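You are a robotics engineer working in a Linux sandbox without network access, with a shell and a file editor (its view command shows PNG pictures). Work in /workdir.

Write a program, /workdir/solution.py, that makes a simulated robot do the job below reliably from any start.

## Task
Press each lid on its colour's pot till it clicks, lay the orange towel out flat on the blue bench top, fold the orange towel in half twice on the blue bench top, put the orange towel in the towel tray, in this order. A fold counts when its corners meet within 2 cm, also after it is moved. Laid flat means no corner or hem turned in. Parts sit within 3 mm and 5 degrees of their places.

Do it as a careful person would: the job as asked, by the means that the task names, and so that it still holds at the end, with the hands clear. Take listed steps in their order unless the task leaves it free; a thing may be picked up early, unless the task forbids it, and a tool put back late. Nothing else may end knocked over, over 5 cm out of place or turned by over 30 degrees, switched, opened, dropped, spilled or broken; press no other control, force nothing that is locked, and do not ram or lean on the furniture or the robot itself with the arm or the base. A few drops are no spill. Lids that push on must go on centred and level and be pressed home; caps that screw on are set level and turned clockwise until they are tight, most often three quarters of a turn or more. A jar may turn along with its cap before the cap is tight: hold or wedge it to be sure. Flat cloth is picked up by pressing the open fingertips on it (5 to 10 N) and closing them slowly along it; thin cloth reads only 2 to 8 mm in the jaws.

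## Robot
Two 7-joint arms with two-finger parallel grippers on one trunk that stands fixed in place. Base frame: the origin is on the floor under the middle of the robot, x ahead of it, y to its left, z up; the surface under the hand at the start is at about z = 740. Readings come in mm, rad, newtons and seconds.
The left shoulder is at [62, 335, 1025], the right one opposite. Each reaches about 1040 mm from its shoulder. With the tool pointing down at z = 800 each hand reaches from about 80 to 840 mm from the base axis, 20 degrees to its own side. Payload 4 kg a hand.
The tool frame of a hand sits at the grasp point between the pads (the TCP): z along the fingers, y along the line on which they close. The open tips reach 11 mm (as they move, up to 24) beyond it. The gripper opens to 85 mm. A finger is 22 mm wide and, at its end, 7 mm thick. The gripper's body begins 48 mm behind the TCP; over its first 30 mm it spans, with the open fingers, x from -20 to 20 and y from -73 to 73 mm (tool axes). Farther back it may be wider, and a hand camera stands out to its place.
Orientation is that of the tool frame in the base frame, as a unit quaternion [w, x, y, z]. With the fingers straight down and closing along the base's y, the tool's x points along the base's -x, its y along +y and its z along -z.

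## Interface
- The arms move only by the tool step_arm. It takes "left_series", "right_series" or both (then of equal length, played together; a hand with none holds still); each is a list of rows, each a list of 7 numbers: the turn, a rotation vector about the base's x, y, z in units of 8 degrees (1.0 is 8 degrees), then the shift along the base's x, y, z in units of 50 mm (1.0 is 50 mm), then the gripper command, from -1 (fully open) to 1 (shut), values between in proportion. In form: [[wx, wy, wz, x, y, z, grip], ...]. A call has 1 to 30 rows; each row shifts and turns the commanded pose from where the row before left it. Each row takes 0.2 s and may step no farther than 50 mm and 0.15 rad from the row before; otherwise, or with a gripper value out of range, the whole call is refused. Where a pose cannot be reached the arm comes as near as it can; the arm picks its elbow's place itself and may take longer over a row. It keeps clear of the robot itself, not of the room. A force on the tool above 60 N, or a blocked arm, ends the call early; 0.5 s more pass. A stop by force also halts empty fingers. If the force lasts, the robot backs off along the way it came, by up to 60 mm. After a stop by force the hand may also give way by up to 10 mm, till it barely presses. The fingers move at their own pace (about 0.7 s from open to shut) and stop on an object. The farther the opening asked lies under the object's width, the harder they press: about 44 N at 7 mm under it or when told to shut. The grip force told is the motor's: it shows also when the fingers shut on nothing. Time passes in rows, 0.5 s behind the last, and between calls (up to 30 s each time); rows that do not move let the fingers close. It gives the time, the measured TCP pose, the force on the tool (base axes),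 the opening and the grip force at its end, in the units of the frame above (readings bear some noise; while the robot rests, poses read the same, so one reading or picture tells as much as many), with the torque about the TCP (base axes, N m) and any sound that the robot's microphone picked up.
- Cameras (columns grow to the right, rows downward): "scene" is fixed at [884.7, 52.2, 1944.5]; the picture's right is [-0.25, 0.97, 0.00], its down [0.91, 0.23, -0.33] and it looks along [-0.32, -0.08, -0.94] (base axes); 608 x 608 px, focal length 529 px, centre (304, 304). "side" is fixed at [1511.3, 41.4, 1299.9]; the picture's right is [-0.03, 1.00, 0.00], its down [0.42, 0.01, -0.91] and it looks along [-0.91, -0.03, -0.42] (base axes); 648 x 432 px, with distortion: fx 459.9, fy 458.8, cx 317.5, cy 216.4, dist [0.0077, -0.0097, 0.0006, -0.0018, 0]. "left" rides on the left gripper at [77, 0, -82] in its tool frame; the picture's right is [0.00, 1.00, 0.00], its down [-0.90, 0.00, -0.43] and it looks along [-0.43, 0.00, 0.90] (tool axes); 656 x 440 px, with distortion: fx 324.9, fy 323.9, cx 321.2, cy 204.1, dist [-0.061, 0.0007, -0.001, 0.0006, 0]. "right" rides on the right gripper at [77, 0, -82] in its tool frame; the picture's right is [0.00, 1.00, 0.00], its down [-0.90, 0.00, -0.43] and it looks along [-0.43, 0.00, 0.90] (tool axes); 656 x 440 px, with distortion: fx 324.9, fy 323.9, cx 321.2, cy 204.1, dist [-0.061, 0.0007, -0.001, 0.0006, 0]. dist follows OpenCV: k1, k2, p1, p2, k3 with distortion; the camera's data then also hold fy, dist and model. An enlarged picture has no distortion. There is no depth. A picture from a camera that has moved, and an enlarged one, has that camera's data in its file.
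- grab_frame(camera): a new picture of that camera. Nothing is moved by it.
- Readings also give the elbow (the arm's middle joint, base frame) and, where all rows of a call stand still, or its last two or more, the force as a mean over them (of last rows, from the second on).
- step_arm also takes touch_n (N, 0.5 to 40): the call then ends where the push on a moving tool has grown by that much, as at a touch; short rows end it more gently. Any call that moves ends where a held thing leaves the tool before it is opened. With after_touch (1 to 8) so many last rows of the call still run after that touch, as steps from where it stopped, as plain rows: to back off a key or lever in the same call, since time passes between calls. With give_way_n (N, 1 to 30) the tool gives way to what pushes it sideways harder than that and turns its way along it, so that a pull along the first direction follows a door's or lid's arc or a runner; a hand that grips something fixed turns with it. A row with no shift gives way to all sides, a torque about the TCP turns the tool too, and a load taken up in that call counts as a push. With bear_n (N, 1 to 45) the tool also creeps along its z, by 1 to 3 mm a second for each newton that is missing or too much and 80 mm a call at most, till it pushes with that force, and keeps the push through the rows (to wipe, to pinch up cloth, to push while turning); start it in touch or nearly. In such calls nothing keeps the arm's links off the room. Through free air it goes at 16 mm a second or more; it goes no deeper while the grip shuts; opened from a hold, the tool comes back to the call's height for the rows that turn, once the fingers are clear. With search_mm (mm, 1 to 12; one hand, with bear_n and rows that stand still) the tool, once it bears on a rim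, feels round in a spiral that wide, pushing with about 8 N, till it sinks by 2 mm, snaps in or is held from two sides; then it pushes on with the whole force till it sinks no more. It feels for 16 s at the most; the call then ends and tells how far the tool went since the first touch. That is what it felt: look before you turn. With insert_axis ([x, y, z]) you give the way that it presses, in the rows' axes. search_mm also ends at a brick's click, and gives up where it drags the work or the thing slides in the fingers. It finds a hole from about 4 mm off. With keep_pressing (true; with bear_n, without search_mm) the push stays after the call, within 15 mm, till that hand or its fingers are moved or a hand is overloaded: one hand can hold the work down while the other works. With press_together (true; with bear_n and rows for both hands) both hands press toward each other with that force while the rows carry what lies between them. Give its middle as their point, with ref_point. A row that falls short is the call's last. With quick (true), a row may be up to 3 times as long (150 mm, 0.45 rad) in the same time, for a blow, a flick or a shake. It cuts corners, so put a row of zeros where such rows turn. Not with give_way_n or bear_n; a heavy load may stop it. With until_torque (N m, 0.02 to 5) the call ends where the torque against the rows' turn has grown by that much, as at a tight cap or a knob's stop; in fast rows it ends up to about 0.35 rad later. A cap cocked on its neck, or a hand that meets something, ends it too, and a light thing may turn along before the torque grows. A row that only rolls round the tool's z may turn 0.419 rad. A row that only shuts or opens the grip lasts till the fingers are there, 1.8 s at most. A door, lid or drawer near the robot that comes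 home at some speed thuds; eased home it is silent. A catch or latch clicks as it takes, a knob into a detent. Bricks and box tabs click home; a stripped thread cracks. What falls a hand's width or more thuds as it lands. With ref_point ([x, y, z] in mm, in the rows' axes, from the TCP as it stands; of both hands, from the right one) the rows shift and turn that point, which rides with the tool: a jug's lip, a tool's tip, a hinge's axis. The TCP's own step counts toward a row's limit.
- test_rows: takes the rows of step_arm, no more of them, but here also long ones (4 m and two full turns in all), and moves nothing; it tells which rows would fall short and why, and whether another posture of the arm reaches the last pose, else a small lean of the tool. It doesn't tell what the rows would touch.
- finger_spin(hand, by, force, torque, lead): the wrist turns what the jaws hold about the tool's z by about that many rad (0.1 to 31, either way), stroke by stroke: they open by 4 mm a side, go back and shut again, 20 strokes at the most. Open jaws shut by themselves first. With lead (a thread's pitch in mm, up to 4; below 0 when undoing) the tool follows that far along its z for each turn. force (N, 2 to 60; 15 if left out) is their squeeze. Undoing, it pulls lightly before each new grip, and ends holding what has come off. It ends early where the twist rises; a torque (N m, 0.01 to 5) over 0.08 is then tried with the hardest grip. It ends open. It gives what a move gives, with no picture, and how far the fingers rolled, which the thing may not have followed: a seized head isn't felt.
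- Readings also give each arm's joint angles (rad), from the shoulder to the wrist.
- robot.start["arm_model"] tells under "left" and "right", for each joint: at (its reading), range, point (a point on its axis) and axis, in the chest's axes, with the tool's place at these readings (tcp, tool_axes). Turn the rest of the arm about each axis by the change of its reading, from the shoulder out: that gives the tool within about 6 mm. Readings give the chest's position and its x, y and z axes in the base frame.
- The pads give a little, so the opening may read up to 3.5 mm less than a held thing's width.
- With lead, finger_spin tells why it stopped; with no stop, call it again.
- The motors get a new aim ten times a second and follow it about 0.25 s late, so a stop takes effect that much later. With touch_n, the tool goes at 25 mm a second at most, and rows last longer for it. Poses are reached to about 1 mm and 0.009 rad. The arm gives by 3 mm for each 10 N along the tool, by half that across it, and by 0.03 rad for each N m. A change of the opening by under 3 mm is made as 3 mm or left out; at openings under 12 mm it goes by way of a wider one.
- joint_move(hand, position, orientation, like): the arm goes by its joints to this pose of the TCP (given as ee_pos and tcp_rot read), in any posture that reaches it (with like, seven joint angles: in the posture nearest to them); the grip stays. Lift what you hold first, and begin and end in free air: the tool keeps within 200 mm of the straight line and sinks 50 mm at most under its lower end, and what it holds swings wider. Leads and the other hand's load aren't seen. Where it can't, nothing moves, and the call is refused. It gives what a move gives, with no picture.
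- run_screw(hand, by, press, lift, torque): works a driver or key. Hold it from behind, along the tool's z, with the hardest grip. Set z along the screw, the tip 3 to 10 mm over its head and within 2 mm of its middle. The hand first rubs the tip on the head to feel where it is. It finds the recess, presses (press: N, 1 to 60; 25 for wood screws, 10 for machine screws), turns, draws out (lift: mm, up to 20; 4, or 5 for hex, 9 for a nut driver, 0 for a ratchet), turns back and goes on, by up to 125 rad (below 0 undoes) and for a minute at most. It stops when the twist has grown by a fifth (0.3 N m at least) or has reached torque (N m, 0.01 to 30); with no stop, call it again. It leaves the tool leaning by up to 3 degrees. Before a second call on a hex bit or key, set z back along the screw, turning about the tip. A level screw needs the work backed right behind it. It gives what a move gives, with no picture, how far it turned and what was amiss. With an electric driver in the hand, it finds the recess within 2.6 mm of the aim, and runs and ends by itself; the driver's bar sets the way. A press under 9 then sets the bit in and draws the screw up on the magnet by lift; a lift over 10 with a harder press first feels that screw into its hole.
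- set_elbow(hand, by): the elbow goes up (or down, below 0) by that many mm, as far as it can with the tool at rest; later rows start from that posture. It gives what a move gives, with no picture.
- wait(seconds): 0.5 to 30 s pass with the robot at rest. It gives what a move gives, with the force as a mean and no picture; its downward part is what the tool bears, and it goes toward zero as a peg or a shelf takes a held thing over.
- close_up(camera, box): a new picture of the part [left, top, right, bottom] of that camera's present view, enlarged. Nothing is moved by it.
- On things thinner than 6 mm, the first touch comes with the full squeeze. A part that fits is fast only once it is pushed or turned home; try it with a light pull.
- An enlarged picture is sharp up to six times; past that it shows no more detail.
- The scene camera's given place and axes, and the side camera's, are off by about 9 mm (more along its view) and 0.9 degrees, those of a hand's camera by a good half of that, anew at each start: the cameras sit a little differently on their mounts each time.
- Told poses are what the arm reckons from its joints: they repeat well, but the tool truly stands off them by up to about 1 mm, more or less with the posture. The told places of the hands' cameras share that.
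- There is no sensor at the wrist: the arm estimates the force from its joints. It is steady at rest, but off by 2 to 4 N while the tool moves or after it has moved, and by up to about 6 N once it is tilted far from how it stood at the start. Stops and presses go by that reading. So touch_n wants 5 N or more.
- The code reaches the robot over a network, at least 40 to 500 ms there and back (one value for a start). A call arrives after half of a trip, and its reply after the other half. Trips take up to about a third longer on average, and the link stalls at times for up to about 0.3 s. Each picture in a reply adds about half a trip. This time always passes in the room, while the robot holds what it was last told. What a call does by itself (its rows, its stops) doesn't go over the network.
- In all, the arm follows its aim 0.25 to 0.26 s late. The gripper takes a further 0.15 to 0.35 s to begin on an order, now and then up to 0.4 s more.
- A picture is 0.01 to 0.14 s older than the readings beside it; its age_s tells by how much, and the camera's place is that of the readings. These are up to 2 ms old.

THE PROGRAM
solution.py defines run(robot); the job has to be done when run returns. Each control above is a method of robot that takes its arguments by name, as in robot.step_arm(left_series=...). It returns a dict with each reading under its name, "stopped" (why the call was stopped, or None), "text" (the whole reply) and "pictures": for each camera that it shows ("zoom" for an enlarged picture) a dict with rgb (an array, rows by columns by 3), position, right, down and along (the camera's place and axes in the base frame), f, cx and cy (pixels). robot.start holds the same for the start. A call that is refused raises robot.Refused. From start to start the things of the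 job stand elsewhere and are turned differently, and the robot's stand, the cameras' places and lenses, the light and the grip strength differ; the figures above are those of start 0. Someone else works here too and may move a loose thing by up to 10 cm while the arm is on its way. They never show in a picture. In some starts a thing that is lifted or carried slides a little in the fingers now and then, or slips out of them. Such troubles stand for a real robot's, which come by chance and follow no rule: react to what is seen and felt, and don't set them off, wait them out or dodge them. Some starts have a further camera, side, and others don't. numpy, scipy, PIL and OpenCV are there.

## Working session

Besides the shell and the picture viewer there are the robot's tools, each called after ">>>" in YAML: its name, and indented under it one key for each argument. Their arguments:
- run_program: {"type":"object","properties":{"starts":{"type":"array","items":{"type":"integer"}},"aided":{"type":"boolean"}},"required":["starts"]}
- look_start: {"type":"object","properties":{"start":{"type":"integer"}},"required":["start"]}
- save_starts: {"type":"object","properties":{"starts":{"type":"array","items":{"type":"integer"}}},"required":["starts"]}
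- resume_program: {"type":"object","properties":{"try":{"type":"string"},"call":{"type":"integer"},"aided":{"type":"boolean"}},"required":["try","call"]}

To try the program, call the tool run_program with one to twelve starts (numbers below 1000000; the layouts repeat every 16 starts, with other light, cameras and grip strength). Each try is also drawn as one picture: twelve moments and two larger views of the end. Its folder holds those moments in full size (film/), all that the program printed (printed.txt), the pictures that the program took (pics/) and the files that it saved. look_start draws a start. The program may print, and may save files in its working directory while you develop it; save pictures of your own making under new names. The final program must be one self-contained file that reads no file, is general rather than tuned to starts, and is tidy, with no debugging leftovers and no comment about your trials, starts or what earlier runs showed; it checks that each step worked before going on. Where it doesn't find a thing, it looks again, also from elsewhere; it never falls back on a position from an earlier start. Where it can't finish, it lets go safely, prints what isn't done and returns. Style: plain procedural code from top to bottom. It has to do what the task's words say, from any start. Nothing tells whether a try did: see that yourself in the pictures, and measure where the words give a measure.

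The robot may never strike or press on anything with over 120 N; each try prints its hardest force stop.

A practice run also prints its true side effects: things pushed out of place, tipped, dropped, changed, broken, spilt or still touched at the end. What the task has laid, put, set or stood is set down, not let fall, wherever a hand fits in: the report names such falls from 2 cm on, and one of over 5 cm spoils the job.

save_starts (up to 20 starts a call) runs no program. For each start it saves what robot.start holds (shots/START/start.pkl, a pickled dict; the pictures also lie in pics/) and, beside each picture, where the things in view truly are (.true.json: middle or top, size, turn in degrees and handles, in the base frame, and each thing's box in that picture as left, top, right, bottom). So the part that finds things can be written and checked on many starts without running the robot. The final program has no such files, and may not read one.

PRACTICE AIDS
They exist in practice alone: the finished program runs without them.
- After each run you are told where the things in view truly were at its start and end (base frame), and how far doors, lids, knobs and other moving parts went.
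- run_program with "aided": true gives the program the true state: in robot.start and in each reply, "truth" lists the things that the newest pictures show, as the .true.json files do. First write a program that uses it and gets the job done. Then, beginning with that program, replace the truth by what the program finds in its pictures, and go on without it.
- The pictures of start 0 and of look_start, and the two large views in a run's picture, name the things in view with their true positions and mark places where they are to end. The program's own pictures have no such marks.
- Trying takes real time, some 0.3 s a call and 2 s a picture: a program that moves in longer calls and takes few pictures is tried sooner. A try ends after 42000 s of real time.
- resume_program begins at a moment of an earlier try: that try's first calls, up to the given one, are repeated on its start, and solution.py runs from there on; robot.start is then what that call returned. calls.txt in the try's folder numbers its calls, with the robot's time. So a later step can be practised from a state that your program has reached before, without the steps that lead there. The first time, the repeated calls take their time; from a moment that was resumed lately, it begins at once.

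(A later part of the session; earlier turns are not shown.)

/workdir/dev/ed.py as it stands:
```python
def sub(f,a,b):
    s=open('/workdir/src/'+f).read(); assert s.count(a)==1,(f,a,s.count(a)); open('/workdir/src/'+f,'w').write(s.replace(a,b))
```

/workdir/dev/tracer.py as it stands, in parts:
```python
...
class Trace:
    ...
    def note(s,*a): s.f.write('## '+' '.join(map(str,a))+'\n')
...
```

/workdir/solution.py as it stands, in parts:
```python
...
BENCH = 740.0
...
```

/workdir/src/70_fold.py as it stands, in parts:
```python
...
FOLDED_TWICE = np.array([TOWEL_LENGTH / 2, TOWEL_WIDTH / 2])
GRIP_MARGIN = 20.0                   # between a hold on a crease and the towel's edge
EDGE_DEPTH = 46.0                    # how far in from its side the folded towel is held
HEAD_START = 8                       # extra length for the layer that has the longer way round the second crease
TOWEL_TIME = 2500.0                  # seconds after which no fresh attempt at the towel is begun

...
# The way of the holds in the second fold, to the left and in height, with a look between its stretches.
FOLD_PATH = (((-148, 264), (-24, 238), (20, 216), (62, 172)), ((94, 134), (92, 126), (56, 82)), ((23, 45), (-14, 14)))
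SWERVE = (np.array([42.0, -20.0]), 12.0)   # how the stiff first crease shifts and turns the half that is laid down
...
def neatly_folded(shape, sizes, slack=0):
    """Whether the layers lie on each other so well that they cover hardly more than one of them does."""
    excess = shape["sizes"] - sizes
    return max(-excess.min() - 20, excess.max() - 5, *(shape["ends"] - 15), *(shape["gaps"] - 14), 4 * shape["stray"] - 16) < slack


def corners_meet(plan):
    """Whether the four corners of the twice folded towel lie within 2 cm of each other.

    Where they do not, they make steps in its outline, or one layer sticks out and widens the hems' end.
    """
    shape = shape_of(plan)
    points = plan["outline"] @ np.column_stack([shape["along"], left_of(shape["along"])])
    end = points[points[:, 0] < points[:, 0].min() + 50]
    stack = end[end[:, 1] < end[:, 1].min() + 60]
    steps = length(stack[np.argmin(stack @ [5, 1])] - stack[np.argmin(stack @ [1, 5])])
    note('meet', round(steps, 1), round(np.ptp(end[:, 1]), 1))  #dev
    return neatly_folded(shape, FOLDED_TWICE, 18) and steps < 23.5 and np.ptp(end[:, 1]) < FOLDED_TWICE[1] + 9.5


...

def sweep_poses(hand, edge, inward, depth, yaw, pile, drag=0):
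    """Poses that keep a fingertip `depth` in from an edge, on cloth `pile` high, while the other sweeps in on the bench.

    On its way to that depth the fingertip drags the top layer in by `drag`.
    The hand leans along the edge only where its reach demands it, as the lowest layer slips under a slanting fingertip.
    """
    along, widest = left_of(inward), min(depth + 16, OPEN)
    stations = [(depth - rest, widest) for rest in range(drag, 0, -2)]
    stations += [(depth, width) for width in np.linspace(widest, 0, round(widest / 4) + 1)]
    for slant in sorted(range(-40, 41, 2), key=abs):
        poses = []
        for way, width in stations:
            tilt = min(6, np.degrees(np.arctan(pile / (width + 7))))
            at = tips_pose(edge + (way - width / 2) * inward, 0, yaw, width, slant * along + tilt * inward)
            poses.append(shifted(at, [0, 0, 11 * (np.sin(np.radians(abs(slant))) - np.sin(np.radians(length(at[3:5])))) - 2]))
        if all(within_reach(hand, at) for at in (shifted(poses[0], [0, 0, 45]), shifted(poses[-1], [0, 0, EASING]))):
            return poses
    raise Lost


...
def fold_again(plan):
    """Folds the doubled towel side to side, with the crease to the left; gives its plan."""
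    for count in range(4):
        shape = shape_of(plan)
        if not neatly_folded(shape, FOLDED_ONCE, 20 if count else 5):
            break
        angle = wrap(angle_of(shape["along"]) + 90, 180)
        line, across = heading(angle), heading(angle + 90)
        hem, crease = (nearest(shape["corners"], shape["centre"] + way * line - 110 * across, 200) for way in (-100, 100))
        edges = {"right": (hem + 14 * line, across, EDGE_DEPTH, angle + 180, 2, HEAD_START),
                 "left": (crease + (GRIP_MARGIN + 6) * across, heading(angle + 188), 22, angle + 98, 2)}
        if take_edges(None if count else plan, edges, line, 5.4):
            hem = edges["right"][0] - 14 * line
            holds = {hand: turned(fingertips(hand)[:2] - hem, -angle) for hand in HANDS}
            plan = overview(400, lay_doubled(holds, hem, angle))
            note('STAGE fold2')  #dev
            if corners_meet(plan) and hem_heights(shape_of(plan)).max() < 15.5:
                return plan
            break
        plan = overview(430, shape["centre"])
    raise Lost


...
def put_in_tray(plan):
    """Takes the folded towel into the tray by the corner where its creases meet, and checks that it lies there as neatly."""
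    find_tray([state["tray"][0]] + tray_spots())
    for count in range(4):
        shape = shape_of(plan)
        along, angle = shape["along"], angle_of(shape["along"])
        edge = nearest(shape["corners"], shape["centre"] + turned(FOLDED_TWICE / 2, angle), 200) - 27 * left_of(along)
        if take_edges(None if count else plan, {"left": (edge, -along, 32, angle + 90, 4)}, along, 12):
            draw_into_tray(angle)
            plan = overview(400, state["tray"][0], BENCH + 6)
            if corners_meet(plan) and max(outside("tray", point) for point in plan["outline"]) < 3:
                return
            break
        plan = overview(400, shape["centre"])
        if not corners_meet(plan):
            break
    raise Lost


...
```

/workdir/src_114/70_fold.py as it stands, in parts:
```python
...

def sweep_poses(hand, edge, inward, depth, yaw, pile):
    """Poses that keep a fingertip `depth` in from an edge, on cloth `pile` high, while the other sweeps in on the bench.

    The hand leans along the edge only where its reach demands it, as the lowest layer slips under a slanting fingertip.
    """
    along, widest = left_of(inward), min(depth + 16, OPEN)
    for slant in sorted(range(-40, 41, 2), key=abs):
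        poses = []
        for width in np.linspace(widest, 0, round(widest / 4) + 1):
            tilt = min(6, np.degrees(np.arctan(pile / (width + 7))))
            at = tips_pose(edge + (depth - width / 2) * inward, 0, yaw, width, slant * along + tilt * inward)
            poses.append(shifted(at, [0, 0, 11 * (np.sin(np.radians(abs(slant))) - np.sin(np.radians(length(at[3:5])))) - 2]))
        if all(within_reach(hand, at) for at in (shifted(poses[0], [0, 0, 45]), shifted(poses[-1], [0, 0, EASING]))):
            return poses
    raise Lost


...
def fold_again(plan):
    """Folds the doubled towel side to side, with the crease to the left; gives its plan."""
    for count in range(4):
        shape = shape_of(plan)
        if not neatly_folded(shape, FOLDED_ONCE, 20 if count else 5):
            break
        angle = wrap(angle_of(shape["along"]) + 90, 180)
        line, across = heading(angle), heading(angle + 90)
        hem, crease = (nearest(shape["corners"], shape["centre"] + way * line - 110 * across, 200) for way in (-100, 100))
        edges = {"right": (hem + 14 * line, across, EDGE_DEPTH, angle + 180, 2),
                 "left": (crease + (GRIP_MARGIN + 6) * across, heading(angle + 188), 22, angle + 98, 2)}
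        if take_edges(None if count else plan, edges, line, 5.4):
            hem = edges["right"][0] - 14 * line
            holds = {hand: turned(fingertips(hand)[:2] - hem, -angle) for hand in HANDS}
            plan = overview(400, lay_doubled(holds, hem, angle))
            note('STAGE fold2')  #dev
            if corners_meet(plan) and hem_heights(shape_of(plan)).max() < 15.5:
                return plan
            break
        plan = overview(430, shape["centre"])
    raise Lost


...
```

```bash
cd /workdir && cp -r src src_116 && python3 - <<'E'
import sys; sys.path.insert(0,'dev')
from ed import sub
f='70_fold.py'
sub(f,'''EDGE_DEPTH = 46.0                    # how far in from its side the folded towel is held
HEAD_START = 8                       # extra length for the layer that has the longer way round the second crease
TOWEL_TIME = 2500.0 ''','''EDGE_DEPTH = 43.0                    # how far in from its side the folded towel is held
TOWEL_TIME = 4000.0 ''')
sub(f,'((23, 45), (-14, 14)))','((26, 45), (-11, 14)))')
sub(f,'def sweep_poses(hand, edge, inward, depth, yaw, pile, drag=0):','def sweep_poses(hand, edge, inward, depth, yaw, pile):')
sub(f,'''    On its way to that depth the fingertip drags the top layer in by `drag`.
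''','')
sub(f,'''    stations = [(depth - rest, widest) for rest in range(drag, 0, -2)]
    stations += [(depth, width) for width in np.linspace(widest, 0, round(widest / 4) + 1)]
''','')
sub(f,'        for way, width in stations:\n','        for width in np.linspace(widest, 0, round(widest / 4) + 1):\n')
sub(f,'edge + (way - width / 2) * inward','edge + (depth - width / 2) * inward')
sub(f,'angle + 180, 2, HEAD_START)','angle + 180, 2)')
sub(f,'''    note('meet', round(steps, 1), round(np.ptp(end[:, 1]), 1))  #dev
    return neatly_folded(shape, FOLDED_TWICE, 18) and steps < 23.5 and np.ptp(end[:, 1]) < FOLDED_TWICE[1] + 9.5''',
'''    wider = max(0.0, np.ptp(end[:, 1]) - FOLDED_TWICE[1] - 1)
    note('meet', round(steps, 1), round(np.ptp(end[:, 1]), 1))  #dev
    return neatly_folded(shape, FOLDED_TWICE, 18) and wider < 4 and steps + 2 * wider < 23.5''')
sub(f,'state["tray"][0], BENCH + 6)','state["tray"][0], BENCH + 12)')
sub(f,'.max() < 15.5:','.max() < 17.5:')
E
ls runs | tail -30; sed -n 1,60p dev/story.py
```

```text
113_start165
113_start166
113_start167
114_start168
114_start169
114_start170
114_start171
114_start172
114_start173
114_start174
114_start175
114_start176
114_start177
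114_start178
114_start179
115_start168
115_start171
115_start175
116_start180
116_start181
116_start182
116_start183
116_start184
116_start185
116_start186
116_start187
116_start188
116_start189
116_start190
116_start191
"""story.py RUNGLOB: the towel part of a trace, short"""
import sys,glob,re,numpy as np
for run in sorted(glob.glob('/workdir/runs/'+sys.argv[1])):
    print('==',run[14:]); t=0; n=0; on=False; tw=None; pre=None; ex=''; head=''
    for l in open(run+'/trace.txt'):
        l=l.rstrip(); m=re.search(r' t=([\d.]+)',l)
        if m: t=float(m[1])
        if re.match(r'\d+ ',l): n=int(l.split()[0]); head=l.split()[2]
        if l.startswith('     towel'): tw=np.array(eval(l[11:l.index('open')]))
        if l.startswith('## tray'): on=True
        if not on and 'all' not in sys.argv: continue
        c=lambda x:re.sub(r'array|np.float64|\s+(?=[\s\],])|\.(?=[,\] ])|(?<=\[) +','',x)
        if l.startswith('## examine'):
            f=re.findall(r'\]\), array\(\[([^\]]*)\]',l); ex=round(max(map(float,f[0].split(','))),1) if f else None
        elif l.startswith('## pinched'):
            p=np.array(re.search(r'\[([^\]]*)\]',l)[1].split(),float); d=np.linalg.norm(tw[:,:2]-p,axis=1) if tw is not None else [0]
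            w=l.split(' w ')[1].split(); print(f'   {n} t{t:.0f} pinch {l.split()[2][0]} c{np.argmin(d)}@{min(d):.0f} flaw {ex} w {w[0]} lean {w[4]} tw {w[6]}'); ex=''
        elif l.startswith('## LOST'): print(n,f't{t:.0f} LOST',re.findall(r'in (\w+)',l))
        elif l.startswith('## peaks'): print('  ',n,'peaks',re.findall(r'\), ([\d.]+), (?:np.float64\()?(-?[\d.]+)\)?, (\d+)\)',l)[:3])
        elif l.startswith('## taut'): print('  ',l[3:].split('[')[0])
        elif l.startswith('## REPORT'):
            if 'overview' in l or 'smoothed' in l: o=eval(l[l.index('[['):]); print('  ',n,l[10:l.index('[[')],[q[2] for q in o])
        elif l.startswith('## shape'):
            x=c(l[9:]); sz=re.findall(r'\[([^\]]*)\]',x)
            if float(sz[-1].split()[0])<60 and float(x.split()[-1])<7 and x!=pre: print('      shape',x)
            pre=x
        elif l.startswith('## undist'):
            if np.min(eval(l[15:].replace('None','0')))<.97: print('  ',n,c(l[3:]))
        elif l.startswith(('## ACTION','## STAGE','## strip','## tray','## keeper','## strokes','REF')): print(n,f't{t:.0f}',c(l[3:])[:110])
        elif '!!' in l and 'changed by as much' not in l and 'pushes with' not in l: print('  ',n,head[:40],l.strip()[3:130])
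```

```bash
cd /workdir && ls -d runs/*168* runs/*190* runs/*191* ; sed -n 1,80p dev/tracer.py
```

```text
runs/114_start168
runs/115_start168
runs/116_start190
runs/116_start191
"""Development wrapper: writes each call, its reply and the truth to trace.txt; keeps pictures with their state."""
import numpy as np, time, pickle, sys, builtins, cv2
class Trace:
    def __init__(s,robot):
        s.r=robot; s.start=robot.start; s.Refused=robot.Refused; s.f=open('trace.txt','w',buffering=1); s.n=0; s.t0=time.time(); s.state=robot.start
    def note(s,*a): s.f.write('## '+' '.join(map(str,a))+'\n')
    def __getattr__(s,name):
        def call(**kw):
            try: r=getattr(s.r,name)(**kw)
            except s.Refused as e:
                s.f.write(f'REFUSED {name} {e}\n'); raise
            s.n+=1
            opts={k:(len(v) if k.endswith('series') else v) for k,v in kw.items() if k not in('like','orientation')}
            fr=sys._getframe(1); who=[]
            while fr and fr.f_code.co_name!='run' and len(who)<4: who.append(fr.f_code.co_name); fr=fr.f_back
            line=f"{s.n} {name[:4]} {'<'.join(w for w in who if w not in('move','<genexpr>'))} {' '.join(f'{k[:5]}={v}' for k,v in opts.items())}"
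            if 'time' in r:
                s.state=r
                line+=f" t={r['time']} real={time.time()-s.t0:.0f}"
                for h in('left','right'):
                    if h+'_series' in kw or kw.get('hand')==h: line+=f"\n     {h[0]} {r[h+'_ee_pos']} F={r[h+'_ft_force']} w={r[h+'_gripper_width']} g={r[h+'_grasp_force']} q={np.round(r[h+'_joint angles'],1).tolist()}"
                ex=[l for l in r['text'].split('\n') if not l.startswith(('time','left_','right_','chest')) and 'joints allow' not in l and not l.startswith('stops so far')]
                if ex: line+='\n     !! '+' | '.join(ex)
                for t in r.get('truth',[]):
                    if t['name']=='orange towel':
                        x=f"\n     towel {np.round(t['own_corners']).astype(int).tolist()} open={t['lies_open']} top={t['top_z']}"
                        if x!=getattr(s,'__dict__').get('lt'): line+=x; s.lt=x
                    elif 'lid' in t['name']:
                        x=(t['centre'],t['tilt'])
                        if x!=s.__dict__.get(t['name']): line+=f"\n     {t['name']} {x}"; s.__dict__[t['name']]=x
            elif name=='test_rows': line+=' '+r['text']
            for c,p in r['pictures'].items():
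                q={k:v for k,v in p.items() if k!='rgb'}; q['jpg']=cv2.imencode('.png',p['rgb'])[1]
                pickle.dump(dict(mount=dict(sys._getframe(1).f_globals.get('mount',{})),cam=q,camera=kw.get('camera'),who=who,truth=r.get('truth'),state={k:v for k,v in s.state.items() if k not in('pictures','text')}),open(f'shot_{s.n:03d}.pkl','wb'))
            s.f.write(line+'\n')
            return r
        return call
def load(f):
    d=pickle.load(open(f,'rb')); d['cam']['rgb']=cv2.imdecode(d['cam'].pop('jpg'),1); return d
```

```bash
cd /workdir && python3 dev/story.py '114_start168' | cut -c1-200 | head -90; grep -h "## trailing" runs/114_start168/trace.txt | cut -c1-200
```

```text
== 114_start168
155 t223 tray [528 255] 24 [299 239]
158 t226 strip 220.0 [-370 84]
   166 overview hems 86 191 sides 176 128 diag 105 259 top 800.0 open 0.26  [1, 15, 1, 1]
166 t247 ACTION 0 []
   175 t268 pinch r c3@26 flaw 0.6 w 2.4 lean 1 tw -179
180 t284 keeper right True 2.4 [0.4, 1.8, 1.6]
   189 t302 pinch l c1@52 flaw 0.3 w 2.0 lean 0 tw 133
   taut False 390 
   198 raise_elbow<lay_as_triangle<take_hem_by_ right hand out of reach, approached as far as the arm can: row 1
   201 peaks [('0.6', '0.99', '237'), ('0.9', '-0.15', '324'), ('1.0', '0.49', '407')]
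   209 t344 pinch l c2@22 flaw 0.5 w 2.4 lean 0 tw -179
   taut False 257 
   223 overview hems 290 291 sides 389 388 diag 481 490 top 755.0 open 0.9  [15, 2, -48, -49]
      shape [407 -143] 1 [381.5 288.3] [1.8 2] [3.7 0.1 1.3 3.6] 1.2
223 t374 ACTION draw
   233 overview hems 287 296 sides 433 433 diag 518 526 top 755.0 open 0.99  [15, 2, 1, 1]
      shape [522 -144] 1 [431.8 288.5] [1.9 1.3] [2.9 3.1 3 1.7] 1.3
236 t404 STAGE flat
   242 undisturbed 0.933
   248 t430 pinch l c2@195 flaw  w 2.4 lean 4 tw -180
   248 t430 pinch r c3@197 flaw  w 2.4 lean 4 tw -180
   257 overview hems 294 296 sides 7 6 diag 296 294 top 755.0 open 0.51  [1, 1, 3, 3]
257 t452 STAGE fold1
      shape [462 -83] -90 [291.8 209.1] [0.8 1.6] [0.7 0.9 3.7 2.3] 1.5
   268 t472 pinch r c3@39 flaw  w 3.7 lean 6 tw 180
   268 t472 pinch l c0@199 flaw  w 2.4 lean 12 tw 82
   291 overview hems 13 8 sides 9 22 diag 11 19 top 778.0 open 0.24  [5, 3, 1, 6]
291 t506 STAGE fold2
      shape [494 -89] 11 [197.8 140.7] [1.5 7.3] [2.2 3.9 0.2 2.7] 4.2
295 t514 LOST ['see_to_towel', 'fold_again']
   305 overview hems 13 8 sides 9 22 diag 11 19 top 778.0 open 0.24  [5, 3, 1, 6]
      shape [494 -89] 11 [196.4 139.5] [4.3 7.1] [1.8 4.1 1 3.5] 4.2
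305 t536 ACTION 0 []
   314 t562 pinch r c0@16 flaw 0.5 w 4.1 lean 0 tw -175
319 t576 keeper right False 4.1 [2.0]
   328 t599 pinch l c2@143 flaw 2.0 w 2.4 lean 0 tw 90
   taut True 309 
   337 raise_elbow<lay_as_triangle<take_hem_by_ right hand out of reach, approached as far as the arm can: row 1
   340 peaks [('1.5', '0.34', '13'), ('1.5', '-0.56', '81'), ('1.9', '1.0', '227')]
   347 overview hems 255 257 sides 11 49 diag 265 246 top 774.0 open 0.31  [7, 1, 2, 1]
      shape [580 -156] -79 [302.4 174.9] [ 7.2 137.5] [0.8 46.8 2 40.6] 5.5
347 t633 ACTION 0 []
   355 t654 pinch r c3@17 flaw 1.3 w 4.1 lean 0 tw -19
   369 overview hems 91 134 sides 29 24 diag 114 112 top 794.0 open 0.23  [1, 1, 9, 1]
369 t692 ACTION 0 []
   378 t712 pinch l c1@52 flaw 0.5 w 4.4 lean 0 tw -169
   393 overview hems 135 79 sides 48 39 diag 108 96 top 786.0 open 0.19  [26, 1, 1, 23]
393 t754 ACTION 0 []
   402 t782 pinch l c0@100 flaw 0.9 w 4.1 lean 1 tw -170
   420 overview hems 94 53 sides 113 29 diag 84 68 top 799.0 open 0.16  [26, 1, 3, 44]
      shape [414 -181] 4 [143.4 149.6] [31.8 26.7] [6.3 30.6 9.7 32] 6.9
420 t822 ACTION 0 []
   428 t840 pinch r c0@27 flaw 0.8 w 3.1 lean 0 tw 16
   443 overview hems 55 123 sides 106 29 diag 84 109 top 815.0 open 0.15  [8, 1, 1, 75]
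443 t880 ACTION 0 []
   452 t901 pinch l c2@2 flaw 1.2 w 3.1 lean 0 tw 178
   467 overview hems 39 122 sides 49 82 diag 119 62 top 794.0 open 0.16  [8, 5, 28, 33]
467 t942 ACTION 0 []
   468 cross<travel right hand out of reach, approached as far as the arm can: row 10 (row 10: joint 4 at its end (1 is at the shoulder); short by 
   469 raise_elbow<travel<look<take_corner left hand out of reach, approached as far as the arm can: row 1
   470 raise_elbow<travel<look<take_corner right hand out of reach, approached as far as the arm can: row 1
   471 cross<travel right hand out of reach, approached as far as the arm can: row 1 (row 1: joint 4 at its end (1 is at the shoulder); short by 15
472 t949 USED joint_move it found no way there; nothing moved
   480 t966 pinch r c3@68 flaw 1.8 w 3.1 lean 0 tw -90
   494 overview hems 80 149 sides 68 15 diag 83 148 top 791.0 open 0.19  [6, 7, 13, 1]
494 t1002 ACTION 0 []
   502 t1021 pinch r c2@38 flaw 1.0 w 4.1 lean 0 tw -7
   520 overview hems 146 178 sides 137 22 diag 168 164 top 799.0 open 0.18  [9, 43, 48, 14]
520 t1068 ACTION 0 []
   530 t1096 pinch r c3@28 flaw 1.5 w 4.1 lean 0 tw 174
   544 overview hems 188 192 sides 82 181 diag 110 225 top 799.0 open 0.24  [1, 11, 1, 11]
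## trailing [(array([480., -17.]), array([0.23, 0.37, 0.37, 0.  , 0.  , 0.  ])), (array([515., -99.]), array([1.6 , 0.99, 0.22, 0.  , 0.  , 0.  ])), (array([377., -85.]), array([1.8 , 0.53, 0.28, 1.48
## trailing [(array([ 483., -155.]), array([0.1 , 0.21, 0.24, 2.  , 0.  , 0.  ]))]
## trailing []
## trailing []
## trailing []
## trailing []
## trailing []
## trailing []
## trailing []
## trailing []
```

```bash
cd /workdir && python3 dev/story.py '116_start19[01]' | cut -c1-170 | grep -v "overview\|shape" | head -90; grep -c "## trailing \[\]" runs/11[2-6]*/trace.txt | grep -v ":0"; grep -c "## trailing" runs/11[2-6]*/trace.txt | awk -F: '{s+=$2} END{print s}'
```

```text
== 116_start190
156 t251 tray [575 277] -13 [301 240]
159 t257 strip 273.0 [-370 126]
167 t280 ACTION 0 []
   176 t305 pinch r c1@21 flaw 0.5 w 2.3 lean 0 tw -7
181 t323 keeper right True 2.3 [0.8, 2.0, 2.1]
   189 t340 pinch l c3@66 flaw 1.1 w 2.0 lean 0 tw 140
   taut True 364 
   198 raise_elbow<lay_as_triangle<take_hem_by_ right hand out of reach, approached as far as the arm can: row 1
   201 peaks [('0.4', '1.0', '218'), ('0.6', '0.34', '376'), ('1.0', '0.98', '362')]
   209 t384 pinch l c0@24 flaw 0.3 w 2.3 lean 0 tw -177
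   taut False 255 
223 t421 ACTION draw
236 t453 STAGE flat
   248 t477 pinch l c0@198 flaw  w 2.3 lean 4 tw -180
   248 t477 pinch r c1@198 flaw  w 2.3 lean 4 tw 180
257 t500 STAGE fold1
   268 t523 pinch r c1@46 flaw  w 3.2 lean 6 tw 180
   268 t523 pinch l c2@212 flaw  w 2.3 lean 8 tw 82
290 t563 STAGE fold2
294 t574 LOST ['see_to_towel', 'fold_again']
304 t598 ACTION 0 []
   313 t627 pinch r c2@20 flaw 0.5 w 3.2 lean 1 tw 179
327 t664 ACTION 0 []
   336 t688 pinch l c3@109 flaw 0.7 w 3.6 lean 2 tw 172
== 116_start191
145 t209 tray [597 361] 27 [300 240]
148 t213 strip 321.0 [-319 186]
151 t216 ACTION 0 []
   160 t242 pinch r c3@22 flaw 0.4 w 2.3 lean 0 tw -177
165 t258 keeper right True 2.3 [0.4]
   173 t274 pinch l c1@50 flaw 0.4 w 2.0 lean 0 tw 133
   taut False 389 
   182 raise_elbow<lay_as_triangle<take_hem_by_ right hand out of reach, approached as far as the arm can: row 1
   185 peaks [('0.5', '-0.1', '337'), ('0.6', '0.99', '227'), ('1.1', '0.18', '398')]
   194 t319 pinch l c2@23 flaw 0.5 w 2.3 lean 0 tw -180
   taut False 257 
208 t351 ACTION draw
222 t384 STAGE flat
   235 t418 pinch l c2@187 flaw  w 2.3 lean 4 tw -180
   235 t418 pinch r c0@198 flaw  w 2.3 lean 4 tw -180
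244 t439 STAGE fold1
   250 undisturbed 0.955
   257 t467 pinch r c3@43 flaw  w 6.8 lean 6 tw -180
   257 t467 pinch l c0@202 flaw  w 2.3 lean 6 tw 82
   273 t490 pinch r c3@47 flaw  w 4.0 lean 6 tw -180
295 t524 STAGE fold2
299 t533 LOST ['see_to_towel', 'fold_again']
308 t549 ACTION 0 []
   317 t576 pinch r c3@25 flaw 0.5 w 2.9 lean 0 tw -180
332 t615 ACTION 0 []
   340 t631 pinch l c1@89 flaw 1.6 w 3.2 lean 0 tw 90
354 t666 ACTION 0 [[(([363, -12]), 0.7), (([597, 2]), 2.0)]]
   360 t687 pinch l c0@69 flaw  w 2.0 lean 0 tw 0
   360 t687 pinch r c2@48 flaw  w 0.0 lean 12 tw 166
   364 t698 pinch r c1@47 flaw  w 0.0 lean 12 tw 166
runs/112_start139/trace.txt:1
runs/112_start140/trace.txt:1
runs/112_start141/trace.txt:1
runs/112_start146/trace.txt:1
runs/112_start150/trace.txt:1
runs/112_start151/trace.txt:3
runs/112_start152/trace.txt:4
runs/113_start157/trace.txt:1
runs/114_start168/trace.txt:8
runs/114_start170/trace.txt:1
runs/114_start173/trace.txt:1
runs/114_start176/trace.txt:1
runs/114_start178/trace.txt:2
runs/114_start179/trace.txt:1
runs/116_start185/trace.txt:3
runs/116_start188/trace.txt:1
runs/116_start190/trace.txt:2
runs/116_start191/trace.txt:2
124
```

```bash
cd /workdir && cat > dev/emptytrail.py <<'E'
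import sys,glob,re,numpy as np
for run in sorted(glob.glob('/workdir/runs/'+sys.argv[1])):
    pos={}; tw=None; keeper=None; w=None; L=open(run+'/trace.txt').read().splitlines()
    for i,l in enumerate(L):
        m=re.match(r'     ([lr]) (\[[^\]]*\]).* w=([\d.]+)',l)
        if m: pos[m[1]]=(np.array(eval(m[2])),float(m[3]))
        if re.match(r'\d+ ',l): n=int(l.split()[0])
        if l.startswith('     towel'): tw=np.array(eval(l[11:l.index('open')]))
        if l.startswith('## pinched'): keeper=l.split()[2][0]
        if l.startswith('## trailing') and tw is not None:
            p,w=pos[keeper]
            e=l.startswith('## trailing []')
            if e or 'all' in sys.argv:
                print(run[14:],n,keeper,'w',w,'E' if e else ' ',[(int(np.linalg.norm(c[:2]-p[:2])),int(c[2]-740)) for c in tw])
E
python3 dev/emptytrail.py '11[2-6]*'
```

```text
112_start139 358 r w 3.2 E [(14, 132), (96, 1), (109, 1), (17, 140)]
112_start140 341 r w 3.2 E [(19, 137), (94, 4), (107, 3), (21, 141)]
112_start141 346 r w 3.7 E [(9, 132), (120, 10), (107, 2), (21, 136)]
112_start146 324 r w 2.3 E [(24, 138), (52, 77), (18, 144), (138, 1)]
112_start150 323 r w 2.9 E [(16, 149), (108, 1), (121, 3), (11, 140)]
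112_start151 330 r w 2.6 E [(13, 131), (71, 1), (110, 1), (16, 143)]
112_start151 356 r w 2.6 E [(168, 10), (98, 4), (42, 16), (199, 5)]
112_start151 381 r w 2.6 E [(73, 4), (20, 124), (34, 57), (66, 29)]
112_start152 308 r w 4.0 E [(10, 148), (91, 1), (106, 1), (14, 151)]
112_start152 330 r w 3.2 E [(200, 4), (92, 1), (34, 26), (186, 3)]
112_start152 356 r w 3.2 E [(177, 1), (55, 6), (27, 40), (179, 3)]
112_start152 379 r w 4.7 E [(7, 67), (34, 78), (115, 1), (40, 150)]
113_start157 178 l w 4.1 E [(36, 27), (35, 157), (88, 1), (155, 1)]
114_start168 360 r w 4.1 E [(18, 136), (69, 1), (75, 1), (16, 135)]
114_start168 383 l w 3.7 E [(37, 1), (184, 1), (169, 2), (8, 1)]
114_start168 407 l w 4.1 E [(52, 34), (173, 1), (178, 1), (52, 36)]
114_start168 434 r w 3.1 E [(17, 128), (61, 4), (48, 11), (66, 182)]
114_start168 457 l w 3.1 E [(61, 86), (57, 45), (39, 115), (31, 90)]
114_start168 485 r w 3.1 E [(70, 43), (85, 5), (18, 3), (52, 98)]
114_start168 507 r w 4.1 E [(83, 10), (36, 163), (36, 144), (86, 20)]
114_start168 535 r w 3.1 E [(46, 55), (186, 16), (26, 11), (28, 186)]
114_start170 341 r w 4.8 E [(12, 135), (84, 3), (96, 1), (21, 140)]
114_start173 521 r w 4.2 E [(16, 144), (61, 7), (107, 2), (9, 136)]
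114_start176 423 r w 2.8 E [(38, 169), (119, 2), (41, 2), (4, 133)]
114_start178 364 r w 4.6 E [(148, 1), (15, 137), (16, 146), (60, 1)]
114_start178 391 r w 4.2 E [(52, 1), (159, 5), (137, 1), (27, 4)]
114_start179 402 r w 2.9 E [(204, 1), (69, 14), (39, 49), (122, 1)]
116_start185 327 r w 4.9 E [(17, 133), (63, 2), (92, 1), (13, 138)]
116_start185 350 l w 2.7 E [(149, 1), (43, 10), (34, 22), (153, 1)]
116_start185 373 r w 3.2 E [(93, 2), (27, 31), (38, 49), (94, 1)]
116_start188 211 r w 2.7 E [(25, 150), (27, 20), (53, 7), (171, 1)]
116_start190 318 r w 3.2 E [(105, 7), (20, 136), (18, 128), (87, 1)]
116_start190 342 l w 3.2 E [(74, 1), (41, 1), (43, 12), (40, 24)]
116_start191 322 r w 2.9 E [(30, 137), (72, 1), (106, 2), (24, 140)]
116_start191 345 l w 3.2 E [(107, 6), (66, 57), (88, 43), (145, 1)]
```

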